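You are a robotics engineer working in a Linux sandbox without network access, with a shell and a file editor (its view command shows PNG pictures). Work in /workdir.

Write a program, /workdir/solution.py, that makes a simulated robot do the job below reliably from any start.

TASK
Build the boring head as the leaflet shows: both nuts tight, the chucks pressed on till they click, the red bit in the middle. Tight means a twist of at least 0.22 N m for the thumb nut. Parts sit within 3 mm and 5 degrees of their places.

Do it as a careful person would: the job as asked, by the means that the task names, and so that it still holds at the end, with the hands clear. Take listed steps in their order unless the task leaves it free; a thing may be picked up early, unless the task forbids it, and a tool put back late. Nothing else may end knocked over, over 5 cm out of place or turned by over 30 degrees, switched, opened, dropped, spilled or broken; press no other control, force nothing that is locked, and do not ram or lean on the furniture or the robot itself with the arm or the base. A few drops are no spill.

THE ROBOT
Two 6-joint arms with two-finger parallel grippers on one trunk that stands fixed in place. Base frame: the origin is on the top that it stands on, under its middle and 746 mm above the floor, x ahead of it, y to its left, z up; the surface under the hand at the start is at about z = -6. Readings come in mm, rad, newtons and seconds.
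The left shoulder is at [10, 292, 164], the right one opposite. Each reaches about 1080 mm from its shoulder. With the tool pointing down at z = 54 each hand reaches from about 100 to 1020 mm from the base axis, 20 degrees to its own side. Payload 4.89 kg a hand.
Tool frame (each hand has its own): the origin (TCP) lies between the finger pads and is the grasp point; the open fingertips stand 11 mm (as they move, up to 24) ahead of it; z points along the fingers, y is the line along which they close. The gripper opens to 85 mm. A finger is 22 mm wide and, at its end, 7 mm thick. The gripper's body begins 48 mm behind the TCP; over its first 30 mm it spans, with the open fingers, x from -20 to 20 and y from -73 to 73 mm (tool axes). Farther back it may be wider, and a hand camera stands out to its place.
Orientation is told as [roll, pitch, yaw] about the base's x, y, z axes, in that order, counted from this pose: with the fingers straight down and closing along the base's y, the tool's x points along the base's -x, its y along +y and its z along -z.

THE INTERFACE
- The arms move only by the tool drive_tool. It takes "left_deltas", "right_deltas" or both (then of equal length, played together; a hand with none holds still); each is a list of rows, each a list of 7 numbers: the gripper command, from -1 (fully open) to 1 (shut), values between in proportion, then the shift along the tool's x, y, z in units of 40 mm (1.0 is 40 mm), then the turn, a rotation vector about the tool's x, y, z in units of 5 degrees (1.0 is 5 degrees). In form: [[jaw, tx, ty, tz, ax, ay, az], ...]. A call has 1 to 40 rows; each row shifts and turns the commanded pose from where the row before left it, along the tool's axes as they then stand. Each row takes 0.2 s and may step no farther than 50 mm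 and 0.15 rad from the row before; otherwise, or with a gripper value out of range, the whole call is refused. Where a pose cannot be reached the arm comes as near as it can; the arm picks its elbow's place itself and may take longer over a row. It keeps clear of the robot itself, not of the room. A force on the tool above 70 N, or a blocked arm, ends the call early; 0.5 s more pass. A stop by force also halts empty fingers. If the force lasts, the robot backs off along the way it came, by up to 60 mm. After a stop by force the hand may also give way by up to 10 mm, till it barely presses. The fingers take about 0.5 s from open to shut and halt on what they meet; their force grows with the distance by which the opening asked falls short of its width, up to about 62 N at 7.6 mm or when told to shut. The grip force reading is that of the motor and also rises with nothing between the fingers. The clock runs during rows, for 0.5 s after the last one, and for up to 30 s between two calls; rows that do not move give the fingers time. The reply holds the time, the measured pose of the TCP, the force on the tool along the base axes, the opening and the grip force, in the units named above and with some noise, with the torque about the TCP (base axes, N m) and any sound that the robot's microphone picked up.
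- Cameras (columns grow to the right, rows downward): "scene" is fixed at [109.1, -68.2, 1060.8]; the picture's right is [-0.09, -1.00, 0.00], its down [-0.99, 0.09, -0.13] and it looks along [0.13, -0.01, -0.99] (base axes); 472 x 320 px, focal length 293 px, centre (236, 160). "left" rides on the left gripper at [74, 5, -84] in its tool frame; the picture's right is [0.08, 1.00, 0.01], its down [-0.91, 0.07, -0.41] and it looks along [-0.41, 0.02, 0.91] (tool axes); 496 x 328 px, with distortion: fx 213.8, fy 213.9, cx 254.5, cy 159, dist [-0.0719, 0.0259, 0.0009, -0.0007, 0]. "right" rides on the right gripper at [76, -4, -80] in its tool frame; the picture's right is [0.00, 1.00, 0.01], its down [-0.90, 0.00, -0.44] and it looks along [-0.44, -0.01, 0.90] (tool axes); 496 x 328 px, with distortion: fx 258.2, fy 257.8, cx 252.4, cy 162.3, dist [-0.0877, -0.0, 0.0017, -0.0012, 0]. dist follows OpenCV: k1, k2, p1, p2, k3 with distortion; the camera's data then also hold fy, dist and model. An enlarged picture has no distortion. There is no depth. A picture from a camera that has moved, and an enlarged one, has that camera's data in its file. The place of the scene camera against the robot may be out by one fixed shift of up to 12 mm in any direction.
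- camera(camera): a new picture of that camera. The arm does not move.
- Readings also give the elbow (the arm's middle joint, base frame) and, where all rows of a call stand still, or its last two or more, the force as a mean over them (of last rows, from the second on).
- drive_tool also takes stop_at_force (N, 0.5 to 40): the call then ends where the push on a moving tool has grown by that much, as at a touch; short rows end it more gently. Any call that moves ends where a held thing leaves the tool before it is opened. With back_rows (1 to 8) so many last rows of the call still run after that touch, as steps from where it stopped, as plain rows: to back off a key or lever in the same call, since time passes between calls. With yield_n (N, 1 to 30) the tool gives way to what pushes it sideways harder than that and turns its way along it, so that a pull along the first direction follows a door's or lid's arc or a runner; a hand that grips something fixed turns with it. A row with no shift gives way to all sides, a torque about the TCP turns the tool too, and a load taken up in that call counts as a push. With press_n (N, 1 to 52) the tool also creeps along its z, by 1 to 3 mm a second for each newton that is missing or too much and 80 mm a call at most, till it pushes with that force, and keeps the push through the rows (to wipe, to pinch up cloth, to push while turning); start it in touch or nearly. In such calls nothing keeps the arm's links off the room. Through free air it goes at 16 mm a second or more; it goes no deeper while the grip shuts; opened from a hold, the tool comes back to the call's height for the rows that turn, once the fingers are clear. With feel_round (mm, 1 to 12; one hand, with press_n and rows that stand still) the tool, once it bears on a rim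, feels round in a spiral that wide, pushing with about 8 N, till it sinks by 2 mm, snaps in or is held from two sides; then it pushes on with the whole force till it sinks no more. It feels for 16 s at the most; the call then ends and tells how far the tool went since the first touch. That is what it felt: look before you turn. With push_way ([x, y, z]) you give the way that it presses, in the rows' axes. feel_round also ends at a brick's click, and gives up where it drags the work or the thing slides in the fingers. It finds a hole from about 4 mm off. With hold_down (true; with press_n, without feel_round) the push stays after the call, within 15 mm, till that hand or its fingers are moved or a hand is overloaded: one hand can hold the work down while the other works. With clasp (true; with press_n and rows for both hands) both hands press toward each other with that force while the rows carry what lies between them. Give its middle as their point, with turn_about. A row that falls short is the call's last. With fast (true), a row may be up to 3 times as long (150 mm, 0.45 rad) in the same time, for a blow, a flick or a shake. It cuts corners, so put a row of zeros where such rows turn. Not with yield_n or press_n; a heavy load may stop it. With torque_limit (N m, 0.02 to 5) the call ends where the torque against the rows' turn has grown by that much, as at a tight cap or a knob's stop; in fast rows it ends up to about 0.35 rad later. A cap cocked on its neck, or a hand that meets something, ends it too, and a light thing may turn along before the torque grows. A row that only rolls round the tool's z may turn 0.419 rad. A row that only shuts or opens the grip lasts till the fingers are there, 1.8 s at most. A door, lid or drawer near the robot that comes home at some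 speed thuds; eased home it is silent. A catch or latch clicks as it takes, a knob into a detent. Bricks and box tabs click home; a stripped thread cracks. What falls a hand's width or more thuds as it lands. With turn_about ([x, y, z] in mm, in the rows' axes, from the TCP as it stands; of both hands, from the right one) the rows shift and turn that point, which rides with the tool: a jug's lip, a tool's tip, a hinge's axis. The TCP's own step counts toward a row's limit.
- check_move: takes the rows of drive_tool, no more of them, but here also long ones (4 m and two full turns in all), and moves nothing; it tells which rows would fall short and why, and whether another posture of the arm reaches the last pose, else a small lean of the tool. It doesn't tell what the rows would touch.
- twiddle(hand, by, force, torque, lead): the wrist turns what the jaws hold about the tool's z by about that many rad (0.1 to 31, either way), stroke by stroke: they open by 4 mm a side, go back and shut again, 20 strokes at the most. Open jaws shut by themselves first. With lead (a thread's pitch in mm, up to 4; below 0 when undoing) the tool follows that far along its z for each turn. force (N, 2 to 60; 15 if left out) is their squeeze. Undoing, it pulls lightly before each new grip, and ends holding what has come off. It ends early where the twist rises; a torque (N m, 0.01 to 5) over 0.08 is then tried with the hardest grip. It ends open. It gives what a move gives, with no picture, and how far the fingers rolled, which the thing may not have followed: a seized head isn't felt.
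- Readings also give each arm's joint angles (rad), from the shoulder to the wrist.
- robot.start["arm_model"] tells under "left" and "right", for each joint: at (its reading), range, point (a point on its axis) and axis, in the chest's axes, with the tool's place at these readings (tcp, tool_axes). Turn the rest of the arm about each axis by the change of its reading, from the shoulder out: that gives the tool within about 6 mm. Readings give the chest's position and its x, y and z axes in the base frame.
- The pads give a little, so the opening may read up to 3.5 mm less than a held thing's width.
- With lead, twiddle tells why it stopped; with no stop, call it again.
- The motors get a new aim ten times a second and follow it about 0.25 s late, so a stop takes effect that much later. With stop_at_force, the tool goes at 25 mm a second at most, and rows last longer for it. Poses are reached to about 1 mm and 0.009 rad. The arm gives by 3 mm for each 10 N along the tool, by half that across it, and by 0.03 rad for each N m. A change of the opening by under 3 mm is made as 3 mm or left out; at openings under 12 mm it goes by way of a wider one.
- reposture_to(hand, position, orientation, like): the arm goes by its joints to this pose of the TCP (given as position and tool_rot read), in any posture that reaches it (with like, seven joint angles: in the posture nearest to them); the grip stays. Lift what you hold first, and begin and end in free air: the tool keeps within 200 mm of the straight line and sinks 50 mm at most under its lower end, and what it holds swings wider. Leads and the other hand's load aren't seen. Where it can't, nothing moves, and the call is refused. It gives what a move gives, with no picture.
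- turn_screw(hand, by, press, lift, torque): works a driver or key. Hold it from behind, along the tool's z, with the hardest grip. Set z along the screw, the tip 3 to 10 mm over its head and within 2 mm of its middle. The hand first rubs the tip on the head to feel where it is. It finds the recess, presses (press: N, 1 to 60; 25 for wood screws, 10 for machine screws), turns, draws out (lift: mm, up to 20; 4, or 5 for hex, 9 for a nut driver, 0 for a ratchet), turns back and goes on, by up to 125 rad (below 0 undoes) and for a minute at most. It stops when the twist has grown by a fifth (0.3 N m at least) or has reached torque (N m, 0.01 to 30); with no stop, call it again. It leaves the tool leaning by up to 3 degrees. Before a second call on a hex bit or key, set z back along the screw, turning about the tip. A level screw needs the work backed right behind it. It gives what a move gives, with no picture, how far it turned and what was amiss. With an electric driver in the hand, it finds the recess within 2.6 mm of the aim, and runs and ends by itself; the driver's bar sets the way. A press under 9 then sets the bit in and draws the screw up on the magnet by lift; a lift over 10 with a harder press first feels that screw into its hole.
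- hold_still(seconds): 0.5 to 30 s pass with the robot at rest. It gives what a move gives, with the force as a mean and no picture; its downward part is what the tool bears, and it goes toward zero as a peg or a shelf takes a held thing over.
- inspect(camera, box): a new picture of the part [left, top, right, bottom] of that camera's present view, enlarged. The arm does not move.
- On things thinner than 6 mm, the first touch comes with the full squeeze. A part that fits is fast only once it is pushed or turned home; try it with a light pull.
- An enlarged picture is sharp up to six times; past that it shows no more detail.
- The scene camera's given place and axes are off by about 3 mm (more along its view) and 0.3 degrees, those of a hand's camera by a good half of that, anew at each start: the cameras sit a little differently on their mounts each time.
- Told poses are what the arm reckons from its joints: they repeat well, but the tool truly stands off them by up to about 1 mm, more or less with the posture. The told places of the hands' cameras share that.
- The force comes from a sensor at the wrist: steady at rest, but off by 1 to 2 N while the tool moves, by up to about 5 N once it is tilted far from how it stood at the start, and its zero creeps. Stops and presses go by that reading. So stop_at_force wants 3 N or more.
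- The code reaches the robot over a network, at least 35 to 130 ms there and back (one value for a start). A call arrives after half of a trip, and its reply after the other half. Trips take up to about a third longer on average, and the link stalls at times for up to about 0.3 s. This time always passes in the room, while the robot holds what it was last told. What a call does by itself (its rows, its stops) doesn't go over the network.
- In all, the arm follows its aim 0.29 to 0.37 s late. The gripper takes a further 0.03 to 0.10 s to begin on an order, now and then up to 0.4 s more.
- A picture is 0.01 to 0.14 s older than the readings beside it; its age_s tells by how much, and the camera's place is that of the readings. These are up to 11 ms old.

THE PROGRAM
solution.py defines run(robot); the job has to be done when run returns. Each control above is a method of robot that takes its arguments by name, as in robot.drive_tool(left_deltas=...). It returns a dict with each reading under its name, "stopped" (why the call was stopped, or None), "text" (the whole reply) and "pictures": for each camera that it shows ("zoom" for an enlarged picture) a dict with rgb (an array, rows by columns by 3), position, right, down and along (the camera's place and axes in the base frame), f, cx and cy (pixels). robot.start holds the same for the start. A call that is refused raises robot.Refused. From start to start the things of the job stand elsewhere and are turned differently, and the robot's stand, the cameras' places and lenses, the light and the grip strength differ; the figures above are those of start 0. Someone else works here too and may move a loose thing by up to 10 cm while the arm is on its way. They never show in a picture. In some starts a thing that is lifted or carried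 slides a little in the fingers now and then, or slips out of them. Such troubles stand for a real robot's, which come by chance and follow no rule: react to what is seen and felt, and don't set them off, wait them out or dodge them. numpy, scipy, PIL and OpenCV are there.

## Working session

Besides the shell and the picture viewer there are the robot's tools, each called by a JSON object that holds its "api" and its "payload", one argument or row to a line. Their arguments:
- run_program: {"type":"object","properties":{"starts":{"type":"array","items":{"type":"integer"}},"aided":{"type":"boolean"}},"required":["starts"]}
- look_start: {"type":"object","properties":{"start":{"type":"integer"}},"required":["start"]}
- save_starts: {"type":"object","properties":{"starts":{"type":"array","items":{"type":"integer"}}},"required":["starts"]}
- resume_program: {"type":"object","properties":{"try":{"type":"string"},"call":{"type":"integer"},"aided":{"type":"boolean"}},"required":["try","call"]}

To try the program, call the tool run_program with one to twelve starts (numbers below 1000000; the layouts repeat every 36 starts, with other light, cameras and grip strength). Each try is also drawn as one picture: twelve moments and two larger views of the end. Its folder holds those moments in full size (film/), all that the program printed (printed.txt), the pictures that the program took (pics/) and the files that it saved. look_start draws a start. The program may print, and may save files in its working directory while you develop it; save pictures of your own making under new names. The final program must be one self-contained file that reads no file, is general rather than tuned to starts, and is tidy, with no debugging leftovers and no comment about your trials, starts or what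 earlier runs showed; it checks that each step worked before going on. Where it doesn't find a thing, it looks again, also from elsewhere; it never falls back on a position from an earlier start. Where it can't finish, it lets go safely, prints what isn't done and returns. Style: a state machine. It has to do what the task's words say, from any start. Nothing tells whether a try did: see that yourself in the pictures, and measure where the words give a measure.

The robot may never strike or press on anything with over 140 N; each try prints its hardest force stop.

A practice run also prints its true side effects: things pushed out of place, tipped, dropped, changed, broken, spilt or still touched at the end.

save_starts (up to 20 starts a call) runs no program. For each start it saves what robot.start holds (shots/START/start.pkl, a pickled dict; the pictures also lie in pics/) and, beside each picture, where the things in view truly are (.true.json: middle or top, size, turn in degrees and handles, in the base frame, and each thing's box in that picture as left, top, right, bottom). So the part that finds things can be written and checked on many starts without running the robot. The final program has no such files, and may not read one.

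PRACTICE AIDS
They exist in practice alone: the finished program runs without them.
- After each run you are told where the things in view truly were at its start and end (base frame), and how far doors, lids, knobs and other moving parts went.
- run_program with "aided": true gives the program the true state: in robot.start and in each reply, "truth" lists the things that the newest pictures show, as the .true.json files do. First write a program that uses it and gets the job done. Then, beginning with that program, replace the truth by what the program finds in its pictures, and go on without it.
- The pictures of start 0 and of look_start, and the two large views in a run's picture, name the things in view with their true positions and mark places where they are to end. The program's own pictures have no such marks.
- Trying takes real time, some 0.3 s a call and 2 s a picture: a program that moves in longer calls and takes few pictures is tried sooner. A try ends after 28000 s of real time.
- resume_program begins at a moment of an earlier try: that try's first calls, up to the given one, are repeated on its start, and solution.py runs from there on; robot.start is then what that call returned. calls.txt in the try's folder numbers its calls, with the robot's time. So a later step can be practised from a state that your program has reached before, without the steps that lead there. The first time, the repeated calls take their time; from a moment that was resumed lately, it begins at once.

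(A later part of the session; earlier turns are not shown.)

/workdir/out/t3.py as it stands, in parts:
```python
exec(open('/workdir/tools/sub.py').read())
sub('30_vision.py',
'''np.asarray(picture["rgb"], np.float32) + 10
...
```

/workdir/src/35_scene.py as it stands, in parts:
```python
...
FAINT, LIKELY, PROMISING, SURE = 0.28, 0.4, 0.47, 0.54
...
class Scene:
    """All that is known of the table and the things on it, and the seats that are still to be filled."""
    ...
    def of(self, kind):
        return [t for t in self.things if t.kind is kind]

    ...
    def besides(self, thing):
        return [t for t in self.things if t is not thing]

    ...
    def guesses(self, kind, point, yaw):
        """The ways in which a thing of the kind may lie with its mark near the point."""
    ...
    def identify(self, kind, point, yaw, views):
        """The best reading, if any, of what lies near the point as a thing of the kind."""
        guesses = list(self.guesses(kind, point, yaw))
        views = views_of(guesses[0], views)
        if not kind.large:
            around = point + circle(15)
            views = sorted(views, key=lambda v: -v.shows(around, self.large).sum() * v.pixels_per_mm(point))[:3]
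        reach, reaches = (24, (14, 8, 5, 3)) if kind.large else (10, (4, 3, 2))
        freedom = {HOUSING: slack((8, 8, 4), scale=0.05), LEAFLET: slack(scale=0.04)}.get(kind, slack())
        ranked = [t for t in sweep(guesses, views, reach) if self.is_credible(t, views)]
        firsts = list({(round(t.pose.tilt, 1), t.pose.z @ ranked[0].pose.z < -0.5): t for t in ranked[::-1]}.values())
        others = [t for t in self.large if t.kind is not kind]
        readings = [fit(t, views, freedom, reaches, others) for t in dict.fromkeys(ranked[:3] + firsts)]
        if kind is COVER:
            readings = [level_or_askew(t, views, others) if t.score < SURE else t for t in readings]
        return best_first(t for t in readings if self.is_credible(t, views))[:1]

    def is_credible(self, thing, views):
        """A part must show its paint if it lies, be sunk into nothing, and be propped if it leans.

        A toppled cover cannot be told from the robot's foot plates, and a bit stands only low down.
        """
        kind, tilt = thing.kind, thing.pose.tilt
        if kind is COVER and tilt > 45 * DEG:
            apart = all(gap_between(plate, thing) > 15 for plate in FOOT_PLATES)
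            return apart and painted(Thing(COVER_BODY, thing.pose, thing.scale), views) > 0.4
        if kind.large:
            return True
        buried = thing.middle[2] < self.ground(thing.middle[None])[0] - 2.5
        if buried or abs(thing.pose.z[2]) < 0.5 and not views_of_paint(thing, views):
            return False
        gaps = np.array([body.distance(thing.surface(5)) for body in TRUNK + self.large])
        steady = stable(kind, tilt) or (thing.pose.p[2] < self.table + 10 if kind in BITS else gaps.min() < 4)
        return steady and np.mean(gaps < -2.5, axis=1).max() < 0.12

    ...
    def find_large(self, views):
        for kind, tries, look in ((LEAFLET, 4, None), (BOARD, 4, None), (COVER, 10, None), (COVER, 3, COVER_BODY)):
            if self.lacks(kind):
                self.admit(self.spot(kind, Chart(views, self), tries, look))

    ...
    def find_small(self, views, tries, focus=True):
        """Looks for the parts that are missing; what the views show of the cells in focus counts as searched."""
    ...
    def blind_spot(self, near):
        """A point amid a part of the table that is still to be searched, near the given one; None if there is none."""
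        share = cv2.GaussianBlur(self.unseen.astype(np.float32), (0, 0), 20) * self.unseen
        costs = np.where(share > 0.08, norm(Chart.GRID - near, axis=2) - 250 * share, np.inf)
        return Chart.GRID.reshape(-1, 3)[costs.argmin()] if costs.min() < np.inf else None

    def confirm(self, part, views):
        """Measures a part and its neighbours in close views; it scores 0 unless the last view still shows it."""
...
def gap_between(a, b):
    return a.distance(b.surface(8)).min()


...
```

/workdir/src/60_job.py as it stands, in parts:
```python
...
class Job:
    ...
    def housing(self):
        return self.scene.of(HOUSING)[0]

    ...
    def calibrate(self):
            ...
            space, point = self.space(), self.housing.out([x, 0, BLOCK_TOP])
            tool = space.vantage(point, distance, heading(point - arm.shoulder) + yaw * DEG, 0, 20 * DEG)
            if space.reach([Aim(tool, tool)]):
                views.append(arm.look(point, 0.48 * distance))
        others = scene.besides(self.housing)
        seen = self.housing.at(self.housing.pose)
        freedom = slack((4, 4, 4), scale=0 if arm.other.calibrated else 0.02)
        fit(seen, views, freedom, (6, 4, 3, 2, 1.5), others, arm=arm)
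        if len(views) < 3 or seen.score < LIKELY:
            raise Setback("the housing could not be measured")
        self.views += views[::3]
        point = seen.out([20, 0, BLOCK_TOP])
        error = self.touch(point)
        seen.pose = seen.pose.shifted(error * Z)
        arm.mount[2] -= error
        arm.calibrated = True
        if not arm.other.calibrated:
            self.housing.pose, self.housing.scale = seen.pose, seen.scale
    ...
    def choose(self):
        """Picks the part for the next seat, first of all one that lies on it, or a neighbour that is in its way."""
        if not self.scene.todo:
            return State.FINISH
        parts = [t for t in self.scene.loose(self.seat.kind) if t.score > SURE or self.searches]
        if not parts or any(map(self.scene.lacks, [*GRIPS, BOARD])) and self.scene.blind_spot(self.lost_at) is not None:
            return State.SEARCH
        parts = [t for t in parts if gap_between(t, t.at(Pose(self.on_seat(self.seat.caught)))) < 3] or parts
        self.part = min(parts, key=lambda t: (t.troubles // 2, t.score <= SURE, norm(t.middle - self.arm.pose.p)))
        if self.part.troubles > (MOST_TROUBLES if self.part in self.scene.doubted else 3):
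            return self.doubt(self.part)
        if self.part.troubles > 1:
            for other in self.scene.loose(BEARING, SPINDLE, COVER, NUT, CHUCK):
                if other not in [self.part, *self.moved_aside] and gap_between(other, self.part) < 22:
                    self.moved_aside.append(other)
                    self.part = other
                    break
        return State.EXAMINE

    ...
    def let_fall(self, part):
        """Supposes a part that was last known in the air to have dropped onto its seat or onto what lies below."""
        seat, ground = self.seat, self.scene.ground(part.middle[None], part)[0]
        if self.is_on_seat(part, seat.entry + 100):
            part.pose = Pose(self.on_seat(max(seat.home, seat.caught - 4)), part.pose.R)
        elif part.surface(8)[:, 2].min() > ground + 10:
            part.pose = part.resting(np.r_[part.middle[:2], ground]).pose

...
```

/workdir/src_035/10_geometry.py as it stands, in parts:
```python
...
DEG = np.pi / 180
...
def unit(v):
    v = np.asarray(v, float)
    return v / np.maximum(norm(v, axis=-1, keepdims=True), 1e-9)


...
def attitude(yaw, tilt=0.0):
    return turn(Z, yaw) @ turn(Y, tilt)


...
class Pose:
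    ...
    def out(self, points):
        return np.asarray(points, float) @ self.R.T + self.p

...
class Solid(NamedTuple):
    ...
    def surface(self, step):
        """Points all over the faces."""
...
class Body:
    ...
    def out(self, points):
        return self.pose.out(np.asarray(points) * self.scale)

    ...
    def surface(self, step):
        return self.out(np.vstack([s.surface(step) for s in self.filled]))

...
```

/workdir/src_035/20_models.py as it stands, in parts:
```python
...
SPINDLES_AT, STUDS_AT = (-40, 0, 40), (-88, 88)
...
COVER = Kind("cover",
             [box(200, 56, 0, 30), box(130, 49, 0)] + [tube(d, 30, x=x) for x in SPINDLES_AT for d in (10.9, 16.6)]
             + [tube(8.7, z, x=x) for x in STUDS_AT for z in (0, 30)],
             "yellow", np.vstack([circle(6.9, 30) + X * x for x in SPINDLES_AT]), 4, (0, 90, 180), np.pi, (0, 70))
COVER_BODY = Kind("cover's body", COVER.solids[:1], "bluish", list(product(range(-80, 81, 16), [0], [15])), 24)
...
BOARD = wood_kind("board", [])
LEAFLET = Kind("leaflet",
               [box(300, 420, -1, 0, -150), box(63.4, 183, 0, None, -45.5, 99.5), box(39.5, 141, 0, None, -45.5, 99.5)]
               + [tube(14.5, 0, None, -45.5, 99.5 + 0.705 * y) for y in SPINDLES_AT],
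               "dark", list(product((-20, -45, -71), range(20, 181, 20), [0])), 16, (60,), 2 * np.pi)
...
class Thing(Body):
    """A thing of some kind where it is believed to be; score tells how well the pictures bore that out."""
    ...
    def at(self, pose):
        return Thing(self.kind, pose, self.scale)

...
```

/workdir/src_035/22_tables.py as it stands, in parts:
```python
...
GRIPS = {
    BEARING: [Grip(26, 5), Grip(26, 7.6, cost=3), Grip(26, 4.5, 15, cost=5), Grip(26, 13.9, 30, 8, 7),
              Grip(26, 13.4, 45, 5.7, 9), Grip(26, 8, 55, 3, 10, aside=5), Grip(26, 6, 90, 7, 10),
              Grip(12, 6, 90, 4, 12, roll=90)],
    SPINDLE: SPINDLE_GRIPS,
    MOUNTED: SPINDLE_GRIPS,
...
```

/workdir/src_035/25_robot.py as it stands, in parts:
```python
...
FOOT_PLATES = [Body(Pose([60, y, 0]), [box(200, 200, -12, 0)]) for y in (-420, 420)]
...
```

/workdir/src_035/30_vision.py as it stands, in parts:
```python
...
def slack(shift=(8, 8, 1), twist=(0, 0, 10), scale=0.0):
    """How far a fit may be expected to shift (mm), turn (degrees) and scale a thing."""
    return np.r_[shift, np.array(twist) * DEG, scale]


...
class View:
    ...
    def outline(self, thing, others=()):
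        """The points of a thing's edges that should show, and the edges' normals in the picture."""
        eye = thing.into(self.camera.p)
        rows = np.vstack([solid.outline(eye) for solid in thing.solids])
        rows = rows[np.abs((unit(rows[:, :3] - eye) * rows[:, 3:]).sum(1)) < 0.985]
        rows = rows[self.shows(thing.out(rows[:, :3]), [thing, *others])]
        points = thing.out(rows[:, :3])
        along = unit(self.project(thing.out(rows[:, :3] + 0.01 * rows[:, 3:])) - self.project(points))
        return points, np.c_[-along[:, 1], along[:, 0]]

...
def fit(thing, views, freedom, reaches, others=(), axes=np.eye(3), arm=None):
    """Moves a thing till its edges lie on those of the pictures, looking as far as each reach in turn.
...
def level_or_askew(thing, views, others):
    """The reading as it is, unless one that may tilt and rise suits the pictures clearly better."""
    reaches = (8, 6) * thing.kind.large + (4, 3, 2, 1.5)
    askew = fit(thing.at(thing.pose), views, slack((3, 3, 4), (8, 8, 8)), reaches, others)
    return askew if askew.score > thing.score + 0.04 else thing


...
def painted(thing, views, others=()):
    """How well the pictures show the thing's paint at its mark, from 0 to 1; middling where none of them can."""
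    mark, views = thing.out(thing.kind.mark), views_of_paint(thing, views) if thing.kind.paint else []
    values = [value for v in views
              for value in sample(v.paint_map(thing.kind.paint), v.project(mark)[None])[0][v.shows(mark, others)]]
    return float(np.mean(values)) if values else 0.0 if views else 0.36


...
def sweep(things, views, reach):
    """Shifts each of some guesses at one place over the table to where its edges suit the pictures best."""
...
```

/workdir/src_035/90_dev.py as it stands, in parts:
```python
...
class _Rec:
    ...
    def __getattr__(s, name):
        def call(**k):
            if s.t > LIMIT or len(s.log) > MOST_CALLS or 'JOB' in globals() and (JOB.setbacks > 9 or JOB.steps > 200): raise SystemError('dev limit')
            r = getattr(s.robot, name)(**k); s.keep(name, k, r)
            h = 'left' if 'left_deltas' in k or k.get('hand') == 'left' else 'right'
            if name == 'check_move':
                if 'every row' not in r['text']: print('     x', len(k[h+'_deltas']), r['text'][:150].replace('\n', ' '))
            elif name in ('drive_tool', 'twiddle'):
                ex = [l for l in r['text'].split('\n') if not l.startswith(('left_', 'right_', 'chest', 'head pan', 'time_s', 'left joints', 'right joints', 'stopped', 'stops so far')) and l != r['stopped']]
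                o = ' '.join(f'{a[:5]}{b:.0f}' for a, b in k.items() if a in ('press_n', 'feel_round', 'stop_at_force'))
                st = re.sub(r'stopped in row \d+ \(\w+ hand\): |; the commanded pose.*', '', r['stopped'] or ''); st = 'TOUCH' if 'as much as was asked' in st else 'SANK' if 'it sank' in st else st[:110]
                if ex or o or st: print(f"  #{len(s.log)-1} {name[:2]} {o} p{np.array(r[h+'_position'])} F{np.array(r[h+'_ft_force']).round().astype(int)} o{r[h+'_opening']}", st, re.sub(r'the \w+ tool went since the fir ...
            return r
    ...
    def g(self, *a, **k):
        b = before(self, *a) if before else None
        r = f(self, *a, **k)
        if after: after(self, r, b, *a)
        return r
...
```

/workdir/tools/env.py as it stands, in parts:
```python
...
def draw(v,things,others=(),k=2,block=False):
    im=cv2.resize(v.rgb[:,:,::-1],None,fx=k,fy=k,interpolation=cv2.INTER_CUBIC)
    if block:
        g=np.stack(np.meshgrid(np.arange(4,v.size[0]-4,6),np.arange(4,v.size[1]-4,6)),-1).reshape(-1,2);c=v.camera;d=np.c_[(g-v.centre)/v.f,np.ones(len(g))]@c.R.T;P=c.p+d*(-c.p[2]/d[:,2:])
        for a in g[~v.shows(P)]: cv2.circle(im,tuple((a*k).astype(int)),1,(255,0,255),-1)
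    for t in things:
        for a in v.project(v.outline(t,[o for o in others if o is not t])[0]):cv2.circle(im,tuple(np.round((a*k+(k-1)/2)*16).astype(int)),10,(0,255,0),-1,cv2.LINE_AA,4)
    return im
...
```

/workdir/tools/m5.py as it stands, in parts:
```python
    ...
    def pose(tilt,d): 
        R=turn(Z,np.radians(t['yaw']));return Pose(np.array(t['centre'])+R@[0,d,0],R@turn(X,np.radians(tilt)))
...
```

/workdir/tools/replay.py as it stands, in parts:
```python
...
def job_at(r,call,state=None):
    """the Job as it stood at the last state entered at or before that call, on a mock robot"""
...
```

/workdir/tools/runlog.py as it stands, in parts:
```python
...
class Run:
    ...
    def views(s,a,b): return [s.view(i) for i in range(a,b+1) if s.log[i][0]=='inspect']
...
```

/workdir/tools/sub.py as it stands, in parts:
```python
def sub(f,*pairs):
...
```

```bash
cd /workdir; export OMP_NUM_THREADS=1 OPENBLAS_NUM_THREADS=1; grep -h "fit calibrate leaflet" runs/0[23]*/printed.txt | awk '{print $4}' | sort | head -5 | xargs; grep -h "fit calibrate housing" runs/0[23]*/printed.txt | awk '{print $4}' | sort | head -5 | xargs; cat > /tmp/e.py <<'EOF'
exec(open('/workdir/tools/sub.py').read())
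sub('60_job.py','''        if not parts or any(map(self.scene.lacks, [*GRIPS, BOARD])) and self.scene.blind_spot(self.lost_at) is not None:
''','''        missing = any(map(self.scene.lacks, [*GRIPS, BOARD])) or not self.scene.of(LEAFLET)
        if not parts or missing and self.scene.blind_spot(self.lost_at) is not None:
''','''        if len(views) < 3 or seen.score < LIKELY:
            raise''','''        if len(views) < 3 or seen.score < SURE:
            self.scene = scene if arm.other.calibrated else Scene()
            arm.mount = np.zeros(6)
            raise''')
EOF
python3 /tmp/e.py; sh tools/build.sh; cat > /tmp/a.py <<'EOF'
exec(open('/workdir/tools/replay.py').read())
def T(t): return f"{t.kind.name} {t.score:.2f} {t.middle} t{t.pose.tilt/DEG:.0f} y{t.pose.yaw/DEG:.0f}"
def groups(r,a,b):
    V=[i for i in range(a,b) if r.log[i][0]=='inspect']
    return [r.views(i,i+3) for i in V if all(i+k in V for k in range(4))]
r=Run('035_start140');j=job_at(r,371,'EXAMINE');j.let_fall(j.part);print(T(j.part));j.scene.confirm(j.part,r.views(372,377));print(T(j.part))
j=job_at(r,378,'SEARCH');print([T(t) for t in j.scene.of(COVER)])
for V in groups(r,378,400): j.scene.find_large(V);print(V[0].i,[T(t) for t in j.scene.of(COVER)])
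r=Run('033_start120');j=job_at(r,1295)
for V in groups(r,1289,1312):
    j.scene.things=[t for t in j.scene.things if t.kind is not RED_BIT];j.scene.find_small(V,16);print(V[0].i,[T(t) for t in j.scene.of(RED_BIT)])
j.lost_at=j.housing.middle;print(j.choose())
EOF
python3 /tmp/a.py; python3 tools/bench2.py 027_start57 | cut -c1-200; sed -i 's/JOB.setbacks > 9/JOB.setbacks > 15/; s/JOB.steps > 200/JOB.steps > 300/' src/90_dev.py; rm -rf src_036; cp -r src src_036; sh tools/exp.sh chaos
```

```text
0.52 0.55 0.55 0.55 0.56
0.78 0.78 0.78 0.78 0.79
2015 solution.py
cover 0.83 [ 487.99 -203.15    8.27] t1 y81
cover 0.64 [ 506.4  -195.26   39.31] t93 y83
[]
384 ['cover 0.53 [ 490.45 -202.97    6.95] t180 y84']
390 ['cover 0.71 [ 490.37 -203.07    6.53] t0 y84']
396 ['cover 0.71 [ 490.37 -203.07    6.53] t0 y84']
1294 ['red bit 0.59 [ 347.98 -202.65   30.23] t0 y0']
1300 ['red bit 0.53 [ 348.63 -202.58   30.13] t0 y0']
1306 ['red bit 0.62 [ 348.49 -202.91   30.17] t0 y0']
State.EXAMINE
027_start57 74s h5 n5 ['cover 0.57 [395. 100.   2.] t0'] LACKS ['spindle', 'chuck', 'red bit', 'black bit'] FALSE? []
```

```bash
cd /workdir; export OMP_NUM_THREADS=1 OPENBLAS_NUM_THREADS=1; cat > /tmp/a.py <<'EOF'
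exec(open('/workdir/tools/replay.py').read())
def T(t): return f"{t.kind.name} {t.score:.2f} {t.middle} t{t.pose.tilt/DEG:.0f} y{t.pose.yaw/DEG:.0f}"
r=Run('035_start140');j=job_at(r,371,'EXAMINE');j.let_fall(j.part);V=r.views(372,377);p=j.part;sc=j.scene;o=sc.besides(p)
print(T(fit(p.at(p.pose),V,slack((3,3,2)),(4,3,2),o)))
print(T(fit(p.at(p.pose),V,slack((3,3,2)),(8,6,4,3,2),o)))
tr=Thing(COVER,Pose([491,-203,r.table],attitude(84*DEG)),r.scale);print('true',T(fit(tr,V,slack((2,2,1)),(2,1.5),o)))
for x in SPINDLES_AT:
    pt=p.out(COVER.mark.mean(0)+x*X);g=sweep(list(sc.guesses(COVER,pt,p.pose.yaw)),V,24);print(x,[T(t) for t in g[:4]]);print('  ->',[T(t) for t in sc.identify(COVER,pt,p.pose.yaw,V)])
sc.confirm(p,V)
cv2.imwrite('/workdir/out/a.png',np.vstack([np.hstack([cv2.resize(draw(v,[t],k=2),(660,436)) for v in V]) for t in (p,tr)]))
EOF
python3 /tmp/a.py
```

```text
cover 0.48 [ 491.21 -203.      6.63] t1 y84
cover 0.48 [ 491.21 -203.      6.63] t1 y84
true cover 0.48 [ 491.19 -202.94    6.63] t0 y84
-40 ['cover 0.49 [ 441.62 -233.9    20.93] t90 y85', 'cover 0.42 [ 441.73 -226.09   20.93] t90 y81', 'cover 0.35 [ 500.99 -226.46   20.93] t90 y85', 'cover 0.31 [ 488.45 -238.75    7.04] t180 y85']
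  -> ['cover 0.29 [ 487.22 -239.5     6.88] t180 y84']
0 ['cover 0.64 [ 491.36 -203.32    7.04] t0 y85', 'cover 0.55 [ 491.36 -203.32    7.04] t0 y81', 'cover 0.53 [ 447.95 -181.32   20.93] t90 y85', 'cover 0.46 [ 448.07 -176.94   20.93] t90 y81']
  -> ['cover 0.63 [ 506.43 -195.19   12.96] t93 y83']
40 ['cover 0.34 [ 494.27 -161.03    7.04] t0 y85', 'cover 0.34 [ 497.7  -161.03    7.04] t0 y81', 'cover 0.33 [ 506.81 -176.16   20.93] t90 y85', 'cover 0.32 [ 454.41 -134.65   20.93] t90 y81']
  -> ['cover 0.33 [ 507.09 -185.69   21.58] t93 y84']
```

View /workdir/out/a.png

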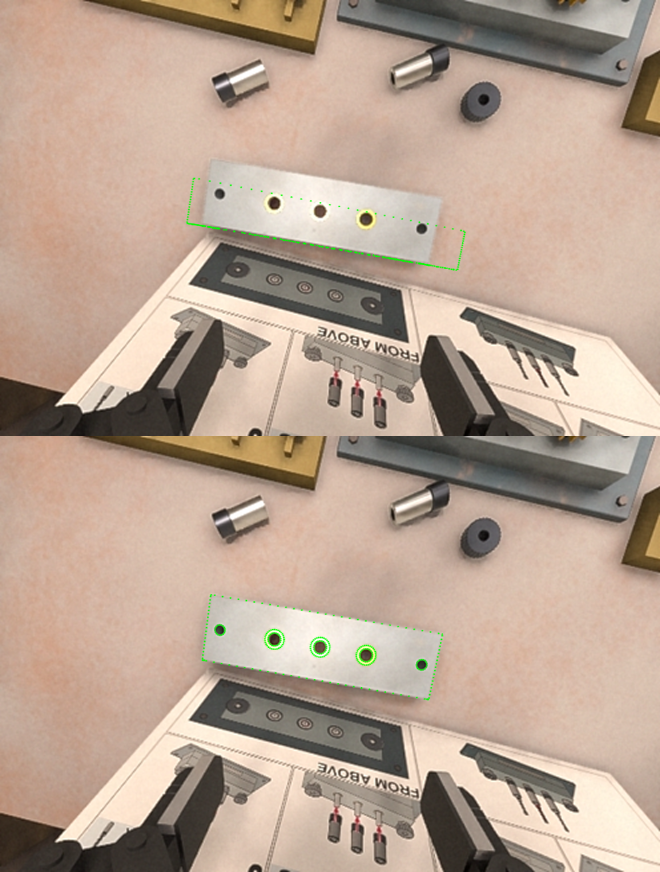

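```bash
cd /workdir; export OMP_NUM_THREADS=1 OPENBLAS_NUM_THREADS=1; cat > /tmp/e.py <<'EOF'
exec(open('/workdir/tools/sub.py').read())
sub('35_scene.py','''            readings = [level_or_askew(t, views, others) if t.score < SURE else t for t in readings]''','''            readings += [level_or_askew(t, views, others) for t in readings if t.score < SURE]''',
'''        if kind is COVER and tilt > 45 * DEG:
            apart = all(gap_between(plate, thing) > 15 for plate in FOOT_PLATES)
            return apart and painted(Thing(COVER_BODY, thing.pose, thing.scale), views) > 0.4
        if kind.large:
            return True
''','''        if kind is COVER and tilt > 45 * DEG:
            apart = all(gap_between(plate, thing) > 15 for plate in FOOT_PLATES)
            sunk = thing.surface(30)[:, 2].min() < self.table - 4
            return apart and not sunk and painted(Thing(COVER_BODY, thing.pose, thing.scale), views) > 0.4
        if kind.large:
            return True
''')
sub('30_vision.py','''        rows = np.vstack([solid.outline(eye) for solid in thing.solids])
''','''        edge_on = thing.kind.large and abs(unit(eye)[2]) < 0.2
        rows = np.vstack([solid.outline(eye) for solid in (thing.filled if edge_on else thing.solids)])
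''')
EOF
python3 /tmp/e.py; sh tools/build.sh; echo 'print(T(p))' >> /tmp/a.py; python3 /tmp/a.py | grep -v "^[-0-9]"; grep -h "confirm cover.* t[89][0-9] " runs/03[02]*/printed.txt | grep -v "cover 0.00" | cut -c1-130 | head
```

```text
2017 solution.py
cover 0.48 [ 491.21 -203.      6.63] t1 y84
cover 0.48 [ 491.21 -203.      6.63] t1 y84
true cover 0.48 [ 491.19 -202.94    6.63] t0 y84
  -> ['cover 0.29 [ 487.22 -239.5     6.88] t180 y84']
  -> ['cover 0.50 [ 491.19 -202.91    6.39] t180 y84']
  -> ['cover 0.31 [ 495.18 -166.39    6.98] t180 y84']
cover 0.50 [ 491.19 -202.9     7.04] t180 y84
   confirm cover 0.70 [ 370.3 -148.8   89. ] t90 y82 moved [ 0.3  0.6 -0.4] TRUE[-0.3 -1.2  0. ] t90
   confirm cover 0.67 [ 370.4 -149.    89. ] t90 y82 moved [ 0.1 -0.1  0. ] TRUE[-0.4 -1.   0. ] t90
   confirm cover 0.42 [148.6 416.5  31.3] t98 y91 moved [ 1.3 -1.6 11.8] TRUE[ 297.4 -348.5  -16.3] t19
   confirm cover 0.34 [362.1  43.3  20.7] t90 y78 moved [0. 0. 0.] TRUE[13.9 -3.3 -1.7] t10
   confirm cover 0.71 [390.4 -66.5  90.6] t90 y78 moved [-0.3 -0.1  0.3] TRUE[ 0.6  0.5 -0.6] t90
   confirm cover 0.70 [390.6 -66.5  90.6] t90 y78 moved [0.2 0.  0. ] TRUE[ 0.4  0.5 -0.6] t90
   confirm cover 0.61 [390.3  39.7  95.4] t90 y33 moved [0.7 0.7 0.4] TRUE[-0.3  0.3 -0.4] t90
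   confirm cover 0.62 [390.3  39.7  95.4] t90 y33 moved [ 0. -0.  0.] TRUE[-0.3  0.3 -0.4] t90
```

```bash
cd /workdir && ls && wc -l src/* && cat tools/build.sh tools/exp.sh tools/sum.sh && cat exp/chaos.py && diff -r src src_036
```

```text
exp
out
pics
runs
shots
solution.py
src
src_019
src_020
src_022
src_023
src_025
src_027
src_028
src_029
src_032
src_033
src_035
src_036
start0
tools
    17 src/00_head.py
   257 src/10_geometry.py
    91 src/20_models.py
    77 src/22_tables.py
    81 src/25_robot.py
   261 src/30_vision.py
   254 src/35_scene.py
   136 src/40_arm.py
   337 src/50_planning.py
   437 src/60_job.py
    69 src/90_dev.py
  2017 total
cd /workdir; if [ "$1" = final ]; then cat src/[0-8]*.py > solution.py; else cat src/*.py > solution.py; fi; python3 -c "import solution" && wc -l solution.py
cd /workdir; cat src/*.py exp/$1.py > solution.py; python3 -c "import solution"
cd /workdir; n=${1:-$(ls runs | tail -1 | cut -d_ -f1)}; date; for d in runs/${n}_*; do echo "== $d seated $(grep -c 'is seated' $d/printed.txt) doubts $(grep -c '^DOUBT' $d/printed.txt) searches $(grep -c '>SEARCH' $d/printed.txt) $(grep END $d/printed.txt)"; grep -E "^[A-Z_]+: |^[A-Za-z]*Error|passed its limit|crack|leant" $d/printed.txt | grep -vE "^DOUBT: .* 0\.[0-4]. \[" | cut -c1-150 | uniq -c | sed 's/^ *//'; done

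# experiment: parts are laid on odd faces first, and let go at random while carried
LIMIT = 5200
MOST_CALLS = 3000
WANT = []; RNG = None; DROPS = [0]; FLIP = {}
_sd = Space.set_downs
def _set_downs(s, load, tool, spots):
    if not WANT:
        yield from _sd(s, load, tool, spots); return
    k = load.part.kind; old = k.rests; k.rests = np.array([WANT[0][1]]) * DEG
    g = _sd(s, load, tool, spots); first = next(g, None); k.rests = old
    if first:
        yield first; yield from g
Space.set_downs = _set_downs
_sp = Job.seat_poses
Job.seat_poses = lambda j: [] if WANT else _sp(j)
_choose = Job.choose
def _ch(j):
    global RNG
    if RNG is None:
        RNG = np.random.default_rng(int(abs(j.housing.pose.p[0]) * 1000))
        WANT.extend([[(BEARING, 90), (NUT, 90)], [(NUT, 90), (NUT, 180)], [(BEARING, 90), (CHUCK, 180)]][RNG.integers(3)] if FLIPS else [])
    while WANT:
        k = WANT[0][0]; c = [t for t in j.scene.loose(k) if t.score > SURE]
        p = FLIP.setdefault(k, min(c, key=lambda t: norm(t.middle - [330, 0, 0]), default=None))
        if p in c and not p.troubles:
            j.part = p; return State.EXAMINE
        WANT.pop(0)
    return _choose(j)
Job.choose = _ch
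_wrap(Job, 'lay_down', None, lambda j, r, b: WANT and (print('FLIPPED:', _t(j.part)), WANT.pop(0), j.part.laid_at.clear()))
_follow = Arm.follow
def _fo(a, poses, opening=None):
    if a.load and not WANT and DROPS[0] < 8 and not getattr(a.load.part, 'dropped', 0) and not JOB.setbacks and RNG.random() < min(0.2, 0.04 + 0.008 * len(poses)):
        DROPS[0] += 1; part = a.load.part; part.dropped = 1; i = RNG.integers(len(poses))
        rows = a.rows((poses + 2 * poses[-1:])[:i + 3])
        for r in rows[i + 1:]: r[0] = 1 - 2 * min(a.load.width + 9, 85) / 85
        a.note(a.robot.drive_tool(**{f"{a.name}_deltas": rows[:40]}))
        print('DROPPED:', _t(part)); a.grip(85 if part.kind.large else 0)
        raise Setback('let go')
    return _follow(a, poses, opening)
Arm.follow = _fo
FLIPS = False
diff -r src/30_vision.py src_036/30_vision.py
79,80c79
<         edge_on = thing.kind.large and abs(unit(eye)[2]) < 0.2
<         rows = np.vstack([solid.outline(eye) for solid in (thing.filled if edge_on else thing.solids)])
---
>         rows = np.vstack([solid.outline(eye) for solid in thing.solids])
diff -r src/35_scene.py src_036/35_scene.py
87c87
<             readings += [level_or_askew(t, views, others) for t in readings if t.score < SURE]
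---
>             readings = [level_or_askew(t, views, others) if t.score < SURE else t for t in readings]
98,99c98
<             sunk = thing.surface(30)[:, 2].min() < self.table - 4
<             return apart and not sunk and painted(Thing(COVER_BODY, thing.pose, thing.scale), views) > 0.4
---
>             return apart and painted(Thing(COVER_BODY, thing.pose, thing.scale), views) > 0.4
```

```bash
cd /workdir && cat src/00_head.py src/10_geometry.py src/20_models.py
```

```text
"""Builds the three-spindle boring head.

The hand cameras find each part by fitting its model to the edges in their pictures.
A state machine then fetches the parts in the leaflet's order, seats each by touch and
checks it before it goes on. Lengths are in mm, angles in rad and forces in N.
"""

from enum import Enum, auto
from functools import lru_cache
from itertools import chain, compress, islice, product, takewhile, tee
from typing import NamedTuple

import cv2
import numpy as np
from numpy.linalg import norm


# ---------------------------------------------------------------- geometry

X, Y, Z = np.eye(3)
DEG = np.pi / 180
TEETH = 16
TOOTH = 2 * np.pi / TEETH


def unit(v):
    v = np.asarray(v, float)
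    return v / np.maximum(norm(v, axis=-1, keepdims=True), 1e-9)


def turn(axis, angle=1.0):
    return cv2.Rodrigues(np.asarray(axis, float) * angle)[0]


def rotvec(R):
    return cv2.Rodrigues(R)[0].ravel()


def cross(a, b):
    return np.array([a[1] * b[2] - a[2] * b[1], a[2] * b[0] - a[0] * b[2], a[0] * b[1] - a[1] * b[0]])


def angle_between(a, b):
    return float(np.arctan2(norm(cross(a, b)), a @ b))


def swing(a, b):
    """The least rotation that takes direction a to direction b."""
    return turn(unit(cross(a, b)), angle_between(a, b))


def wrap(a, period=2 * np.pi):
    return (a + period / 2) % period - period / 2


def heading(v):
    return float(np.arctan2(v[1], v[0]))


def ramp(value, low, high):
    return np.clip((value - low) / (high - low), 0, 1)


def circle(radius, z=0.0, count=8):
    t = np.arange(count) * 2 * np.pi / count
    return np.c_[radius * np.cos(t), radius * np.sin(t), np.full(count, z)]


def attitude(yaw, tilt=0.0):
    return turn(Z, yaw) @ turn(Y, tilt)


def tool_axes(yaw, pitch=0.0, roll=0.0):
    """Fingers down, leant sideways by roll, about the closing line by pitch, then turned by yaw."""
    return attitude(yaw, pitch) @ turn(X, roll) @ np.diag([-1.0, 1.0, -1.0])


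class Pose:
    def __init__(self, p=(0, 0, 0), R=np.eye(3)):
        self.p, self.R = np.array(p, float), np.array(R, float)

    def __mul__(self, other):
        return Pose(self.p + self.R @ other.p, self.R @ other.R)

    def inv(self):
        return Pose(-self.R.T @ self.p, self.R.T)

    def out(self, points):
        return np.asarray(points, float) @ self.R.T + self.p

    def into(self, points):
        return (np.asarray(points, float) - self.p) @ self.R

    def shifted(self, d):
        return Pose(self.p + d, self.R)

    def spun(self, centre, angle):
        """Turned about the upright line through the centre."""
        return Pose(centre, turn(Z, angle)) * self.shifted(-centre)

    def steps_to(self, goal, shift, twist):
        """Poses along the straight way to the goal, no farther apart than shift and twist."""
        d, r = goal.p - self.p, rotvec(goal.R @ self.R.T)
        count = int(max(norm(d) / shift, norm(r) / twist)) + 1
        return [Pose(self.p + d * k / count, turn(r, k / count) @ self.R) for k in range(1, count + 1)]

    @property
    def z(self):
        return self.R[:, 2]

    @property
    def tilt(self):
        return angle_between(self.z, Z)

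    @property
    def yaw(self):
        return heading(self.R[:, 0])


def through(corners, shift, twist):
    """Poses from each corner to the next."""
    legs = [(a, b) for a, b in zip(corners, corners[1:]) if norm(a.p - b.p) + 100 * norm(a.R - b.R) > 0.1]
    return [pose for a, b in legs for pose in a.steps_to(b, shift, twist)] or corners[-1:]


def dotted(lines):
    """Rows of point and tangent along straight lines."""
    rows = [np.zeros((0, 6))]
    for start, end in np.array(lines, float):
        length = norm(end - start)
        count = int(min(length / 1.5, 16 + length / 15))
        if count:
            points = start + np.outer((np.arange(count) + 0.5) / count, end - start)
            rows.append(np.hstack([points, np.broadcast_to((end - start) / length, points.shape)]))
    return np.vstack(rows)


class Solid(NamedTuple):
    """An upright box (half sizes a, b), tube or gear (radius a); without height, a line on a face."""
    form: str
    a: float
    b: float
    z0: float
    z1: float
    x: float = 0.0
    y: float = 0.0

    @property
    def middle(self):
        return np.array([self.x, self.y, (self.z0 + self.z1) / 2])

    @property
    def half(self):
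        return np.array([self.a, self.b, (self.z1 - self.z0) / 2])

    def distance(self, points):
        x, y, z = np.abs(points - self.middle).T
        across = [x - self.a, y - self.b] if self.form == "box" else [np.hypot(x, y) - self.a]
        gaps = np.array(across + [z - self.half[2]])
        return norm(np.maximum(gaps, 0), axis=0) + np.minimum(gaps.max(0), 0)

    def hides(self, points, eye, grow):
        o, d = points - self.middle, eye - points + 1e-9
        half = self.half * ([0.85, 0.85, 1] if self.form == "gear" else 1) + grow
        near, far = (-o - half * np.sign(d)) / d, (-o + half * np.sign(d)) / d
        if self.form != "box":
            a, b = (d[:, :2] ** 2).sum(1), (o[:, :2] * d[:, :2]).sum(1)
            root = np.sqrt(np.maximum(b * b - a * ((o[:, :2] ** 2).sum(1) - half[0] ** 2), 0))
            near[:, :2], far[:, :2] = ((-b - root) / a)[:, None], ((-b + root) / a)[:, None]
        return np.maximum(near.max(1), 0) < np.minimum(far.min(1), 1)

    @lru_cache(None)
    def creases(self):
        """Rows of point and tangent along the sharp edges."""
        centre, levels = np.array([self.x, self.y, 0.0]), {self.z0, self.z1}
        if self.form == "tube":
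            radial = circle(1, count=int(min(4 * self.a, 48)))
            return np.vstack([np.c_[centre + self.a * radial + Z * z, np.cross(Z, radial)] for z in levels])
        if self.form == "gear":
            teeth = [turn(Z, (k + 0.5) * TOOTH) for k in range(TEETH)]
            tooth = [([0.775 * self.a, side * 0.086 * self.a, z], [self.a, side * 0.035 * self.a, z])
                     for side in (-1, 1) for z in levels] + [([self.a, 0, self.z0 + 1.5], [self.a, 0, self.z1 - 1.5])]
            return dotted(np.concatenate([np.array(tooth) @ R.T for R in teeth]))
        corners = centre + self.half * [[-1, -1, 0], [1, -1, 0], [1, 1, 0], [-1, 1, 0]]
        return dotted([(corners[k] + Z * z, corners[k - 1] + Z * z) for k in range(4) for z in levels]
                      + [(c + Z * self.z0, c + Z * self.z1) for c in corners])

    def outline(self, eye):
        """The sharp edges and, of a tube, the two sides as the eye sees them."""
        rows, centre = self.creases(), np.array([self.x, self.y, 0.0])
        away = norm((eye - centre)[:2])
        if self.form == "gear":
            return rows[np.abs(rows[:, 2] - (self.z0 if eye[2] > self.middle[2] else self.z1)) > 0.1]
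        if self.form == "tube" and self.z1 > self.z0 and away > 1.2 * self.a:
            bearings = heading(eye - centre) + np.array([-1, 1]) * np.arccos(self.a / away)
            sides = [centre + self.a * turn(Z, bearing) @ X for bearing in bearings]
            return np.vstack([rows, dotted([(c + Z * self.z0, c + Z * self.z1) for c in sides])])
        return rows

    @lru_cache(1024)
    def surface(self, step):
        """Points all over the faces."""
        ticks = [np.linspace(-1, 1, int(2 * h / step) + 2) for h in self.half]
        points = np.stack(np.meshgrid(*ticks), -1).reshape(-1, 3)
        points = points[np.abs(points).max(1) == 1]
        if self.form != "box":
            points[:, :2] = unit(points[:, :2]) * np.abs(points[:, :2]).max(1, keepdims=True)
        return self.middle + points * self.half


def box(length, width, z0, z1=None, x=0.0, y=0.0):
    return Solid("box", length / 2, width / 2, z0, z0 if z1 is None else z1, x, y)


def tube(diameter, z0, z1=None, x=0.0, y=0.0):
    return Solid("tube", diameter / 2, diameter / 2, z0, z0 if z1 is None else z1, x, y)


@lru_cache(1024)
def bounds(solids):
    """The middle and the half sizes of a box around the solids."""
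    low = np.min([s.middle - s.half for s in solids], axis=0)
    high = np.max([s.middle + s.half for s in solids], axis=0)
    return (low + high) / 2, (high - low) / 2


class Body:
    """Solids at a pose."""

    def __init__(self, pose, solids, scale=1.0):
        self.pose, self.solids, self.scale = pose, tuple(solids), scale
        self.filled = [s for s in solids if s.z1 > s.z0]

    def out(self, points):
        return self.pose.out(np.asarray(points) * self.scale)

    def into(self, points):
        return self.pose.into(points) / self.scale

    @property
    def middle(self):
        return self.out(bounds(self.solids)[0])

    @property
    def radius(self):
        return norm(bounds(self.solids)[1]) * self.scale

    @property
    def height(self):
        return max(s.z1 for s in self.solids) * self.scale

    def surface(self, step):
        return self.out(np.vstack([s.surface(step) for s in self.filled]))

    def distance(self, points, limit=30.0):
        """How far each point lies from the body; all beyond the limit count as far away."""
        local, (middle, half) = self.into(points), bounds(self.solids)
        near = (np.abs(local - middle) - half).max(1) * self.scale < limit
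        result = np.full(len(local), 999.0)
        if near.any():
            result[near] = np.min([s.distance(local[near]) for s in self.filled], axis=0) * self.scale
        return result

    def hides(self, points, eye, grow=-0.25):
        """Which of the points the body hides from the eye."""
        rays, toward = points - eye, self.middle - eye
        share = np.clip(rays @ toward / (rays ** 2).sum(1), 0, 1)
        hidden = norm(toward - rays * share[:, None], axis=1) < self.radius + 2 * abs(grow)
        if hidden.any():
            local, local_eye = self.into(points[hidden]), self.into(eye)
            hidden[hidden] = np.any([s.hides(local, local_eye, grow) for s in self.filled], axis=0)
        return hidden


# ---------------------------------------------------------------- the things of the job

SPINDLES_AT, STUDS_AT = (-40, 0, 40), (-88, 88)
BITS_AT, RIBS_AT = (-90, -50, -10), (40, 85)


class Kind:
    """A sort of thing at its nominal size, with its foot at the origin and its axis along z.

    paint is the colour that it shows at the mark's points and as far as spread around them,
    when it is seen at a slant to its axis that lies between the two slants.
    rests are the tilts at which it can lie, the handiest first.
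    period is the turn about its axis after which it looks the same, 0 for a round thing.
    """

    def __init__(self, name, solids, paint=None, mark=(Z,), spread=0, rests=(0,), period=0.0, slants=(0, 180)):
        self.name, self.solids, self.paint, self.spread, self.period = name, tuple(solids), paint, spread, period
        self.mark, self.rests, self.slants = np.array(mark, float), np.array(rests) * DEG, np.array(slants) * DEG
        self.large = solids[0].form == "box"


def bit_kind(name, paint, rests=(91, 0)):
    solids = [tube(10, 0, 24), tube(10, 24, 30), tube(6.4, 30, 63), tube(7.8, 63, 66), tube(1, 66, 70)]
    return Kind(name, solids, paint, [Z * z for z in range(28, 56, 4)], 6, rests, slants=(12, 168))


def wood_kind(name, details):
    mark = list(product(range(-96, 97, 16), (-15, 15), [20]))
    return Kind(name, [box(220, 60, 0, 20)] + details, "wood", mark, 16, period=np.pi)


HOUSING = Kind("housing",
               [box(260, 90, 0, 6), box(200, 56, 6, 30)] + [tube(26.8, 30, x=x) for x in SPINDLES_AT]
               + [tube(8, 30, 79, x) for x in STUDS_AT] + [tube(6, 80, x=x) for x in STUDS_AT],
               "dark",
               [(x, y, 6) for x in range(-120, 121, 12) for y in range(-36, 37, 12) if abs(x) > 100 or abs(y) > 28],
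               9, period=np.pi)
COVER = Kind("cover",
             [box(200, 56, 0, 30), box(130, 49, 0)] + [tube(d, 30, x=x) for x in SPINDLES_AT for d in (10.9, 16.6)]
             + [tube(8.7, z, x=x) for x in STUDS_AT for z in (0, 30)],
             "yellow", np.vstack([circle(6.9, 30) + X * x for x in SPINDLES_AT]), 4, (0, 90, 180), np.pi, (0, 70))
COVER_BODY = Kind("cover's body", COVER.solids[:1], "bluish", list(product(range(-80, 81, 16), [0], [15])), 24)
RACK = wood_kind("rack", [box(6, 40, 20, 27, x) for x in RIBS_AT] + [tube(10.6, 20, x=x) for x in BITS_AT])
BOARD = wood_kind("board", [])
LEAFLET = Kind("leaflet",
               [box(300, 420, -1, 0, -150), box(63.4, 183, 0, None, -45.5, 99.5), box(39.5, 141, 0, None, -45.5, 99.5)]
               + [tube(14.5, 0, None, -45.5, 99.5 + 0.705 * y) for y in SPINDLES_AT],
               "dark", list(product((-20, -45, -71), range(20, 181, 20), [0])), 16, (60,), 2 * np.pi)
BEARING = Kind("bearing", [tube(26, 0, 12)] + [tube(d, z) for d in (10.4, 13.8, 22.4) for z in (0, 12)],
               "red", circle(9, 12), 4, (0, 90), slants=(0, 70))
SPINDLE = Kind("spindle",
               [tube(10, 2.5, 10.8), tube(14.4, 10.8, 13), Solid("gear", 22.1, 22.1, 13, 22.4), tube(10, 22.4, 60),
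                tube(7.4, 0), tube(7.4, 63)],
               "yellow", circle(16, 18), 5, (0, 37, 113), TOOTH)
MOUNTED = Kind("spindle in its bearing", BEARING.solids[:1] + SPINDLE.solids[2:],
               "yellow", SPINDLE.mark, 5, (0, 55, 113), TOOTH)
BEARING_WALL, JOURNAL = Kind("bearing's wall", BEARING.solids[:1]), Kind("bare journal", SPINDLE.solids[::4])
GEARED = SPINDLE, MOUNTED
WASHER = Kind("washer", [tube(21.5, 0.2, 3.8), tube(8.9, 0), tube(8.9, 4)],
              "edgy", circle(11, 4), 7, (0, 20, 37, 90), slants=(0, 76))
NUT = Kind("nut", [tube(16, 0, 6), tube(29.3, 6, 16), tube(8.7, 0), tube(8.7, 16)],
           "dark", circle(9, 12), 6, (0, 90, 180))
CHUCK = Kind("chuck", [tube(21, 0, 14), tube(18, 14, 46), tube(10.4, 0), tube(10.4, 46)],
             "dark", circle(5, 7), 4, (0, 93, 180), slants=(40, 140))
BITS = RED_BIT, BLACK_BIT = bit_kind("red bit", "red"), bit_kind("black bit", "dark")
STANDING_BITS = [bit_kind(kind.name, kind.paint, (0,)) for kind in BITS]


def stable(kind, tilt):
    """Whether a part can be trusted to stay at that tilt on the bare table."""
    upright = tilt < 10 * DEG
    return not upright if kind in BITS else upright or tilt > 80 * DEG or kind is not WASHER


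class Thing(Body):
    """A thing of some kind where it is believed to be; score tells how well the pictures bore that out."""

    def __init__(self, kind, pose, scale):
        super().__init__(pose, kind.solids, scale)
        self.kind, self.score, self.troubles, self.laid_at = kind, 0.0, 0, []

    def at(self, pose):
        return Thing(self.kind, pose, self.scale)

    def resting(self, point):
        """Turned as it is, with its mark over the point and its lowest edge at the point's height."""
        shift = point - self.out(self.kind.mark.mean(0))
        shift[2] = point[2] - min(self.out(s.creases()[:, :3])[:, 2].min() for s in self.solids)
        return self.at(self.pose.shifted(shift))
```

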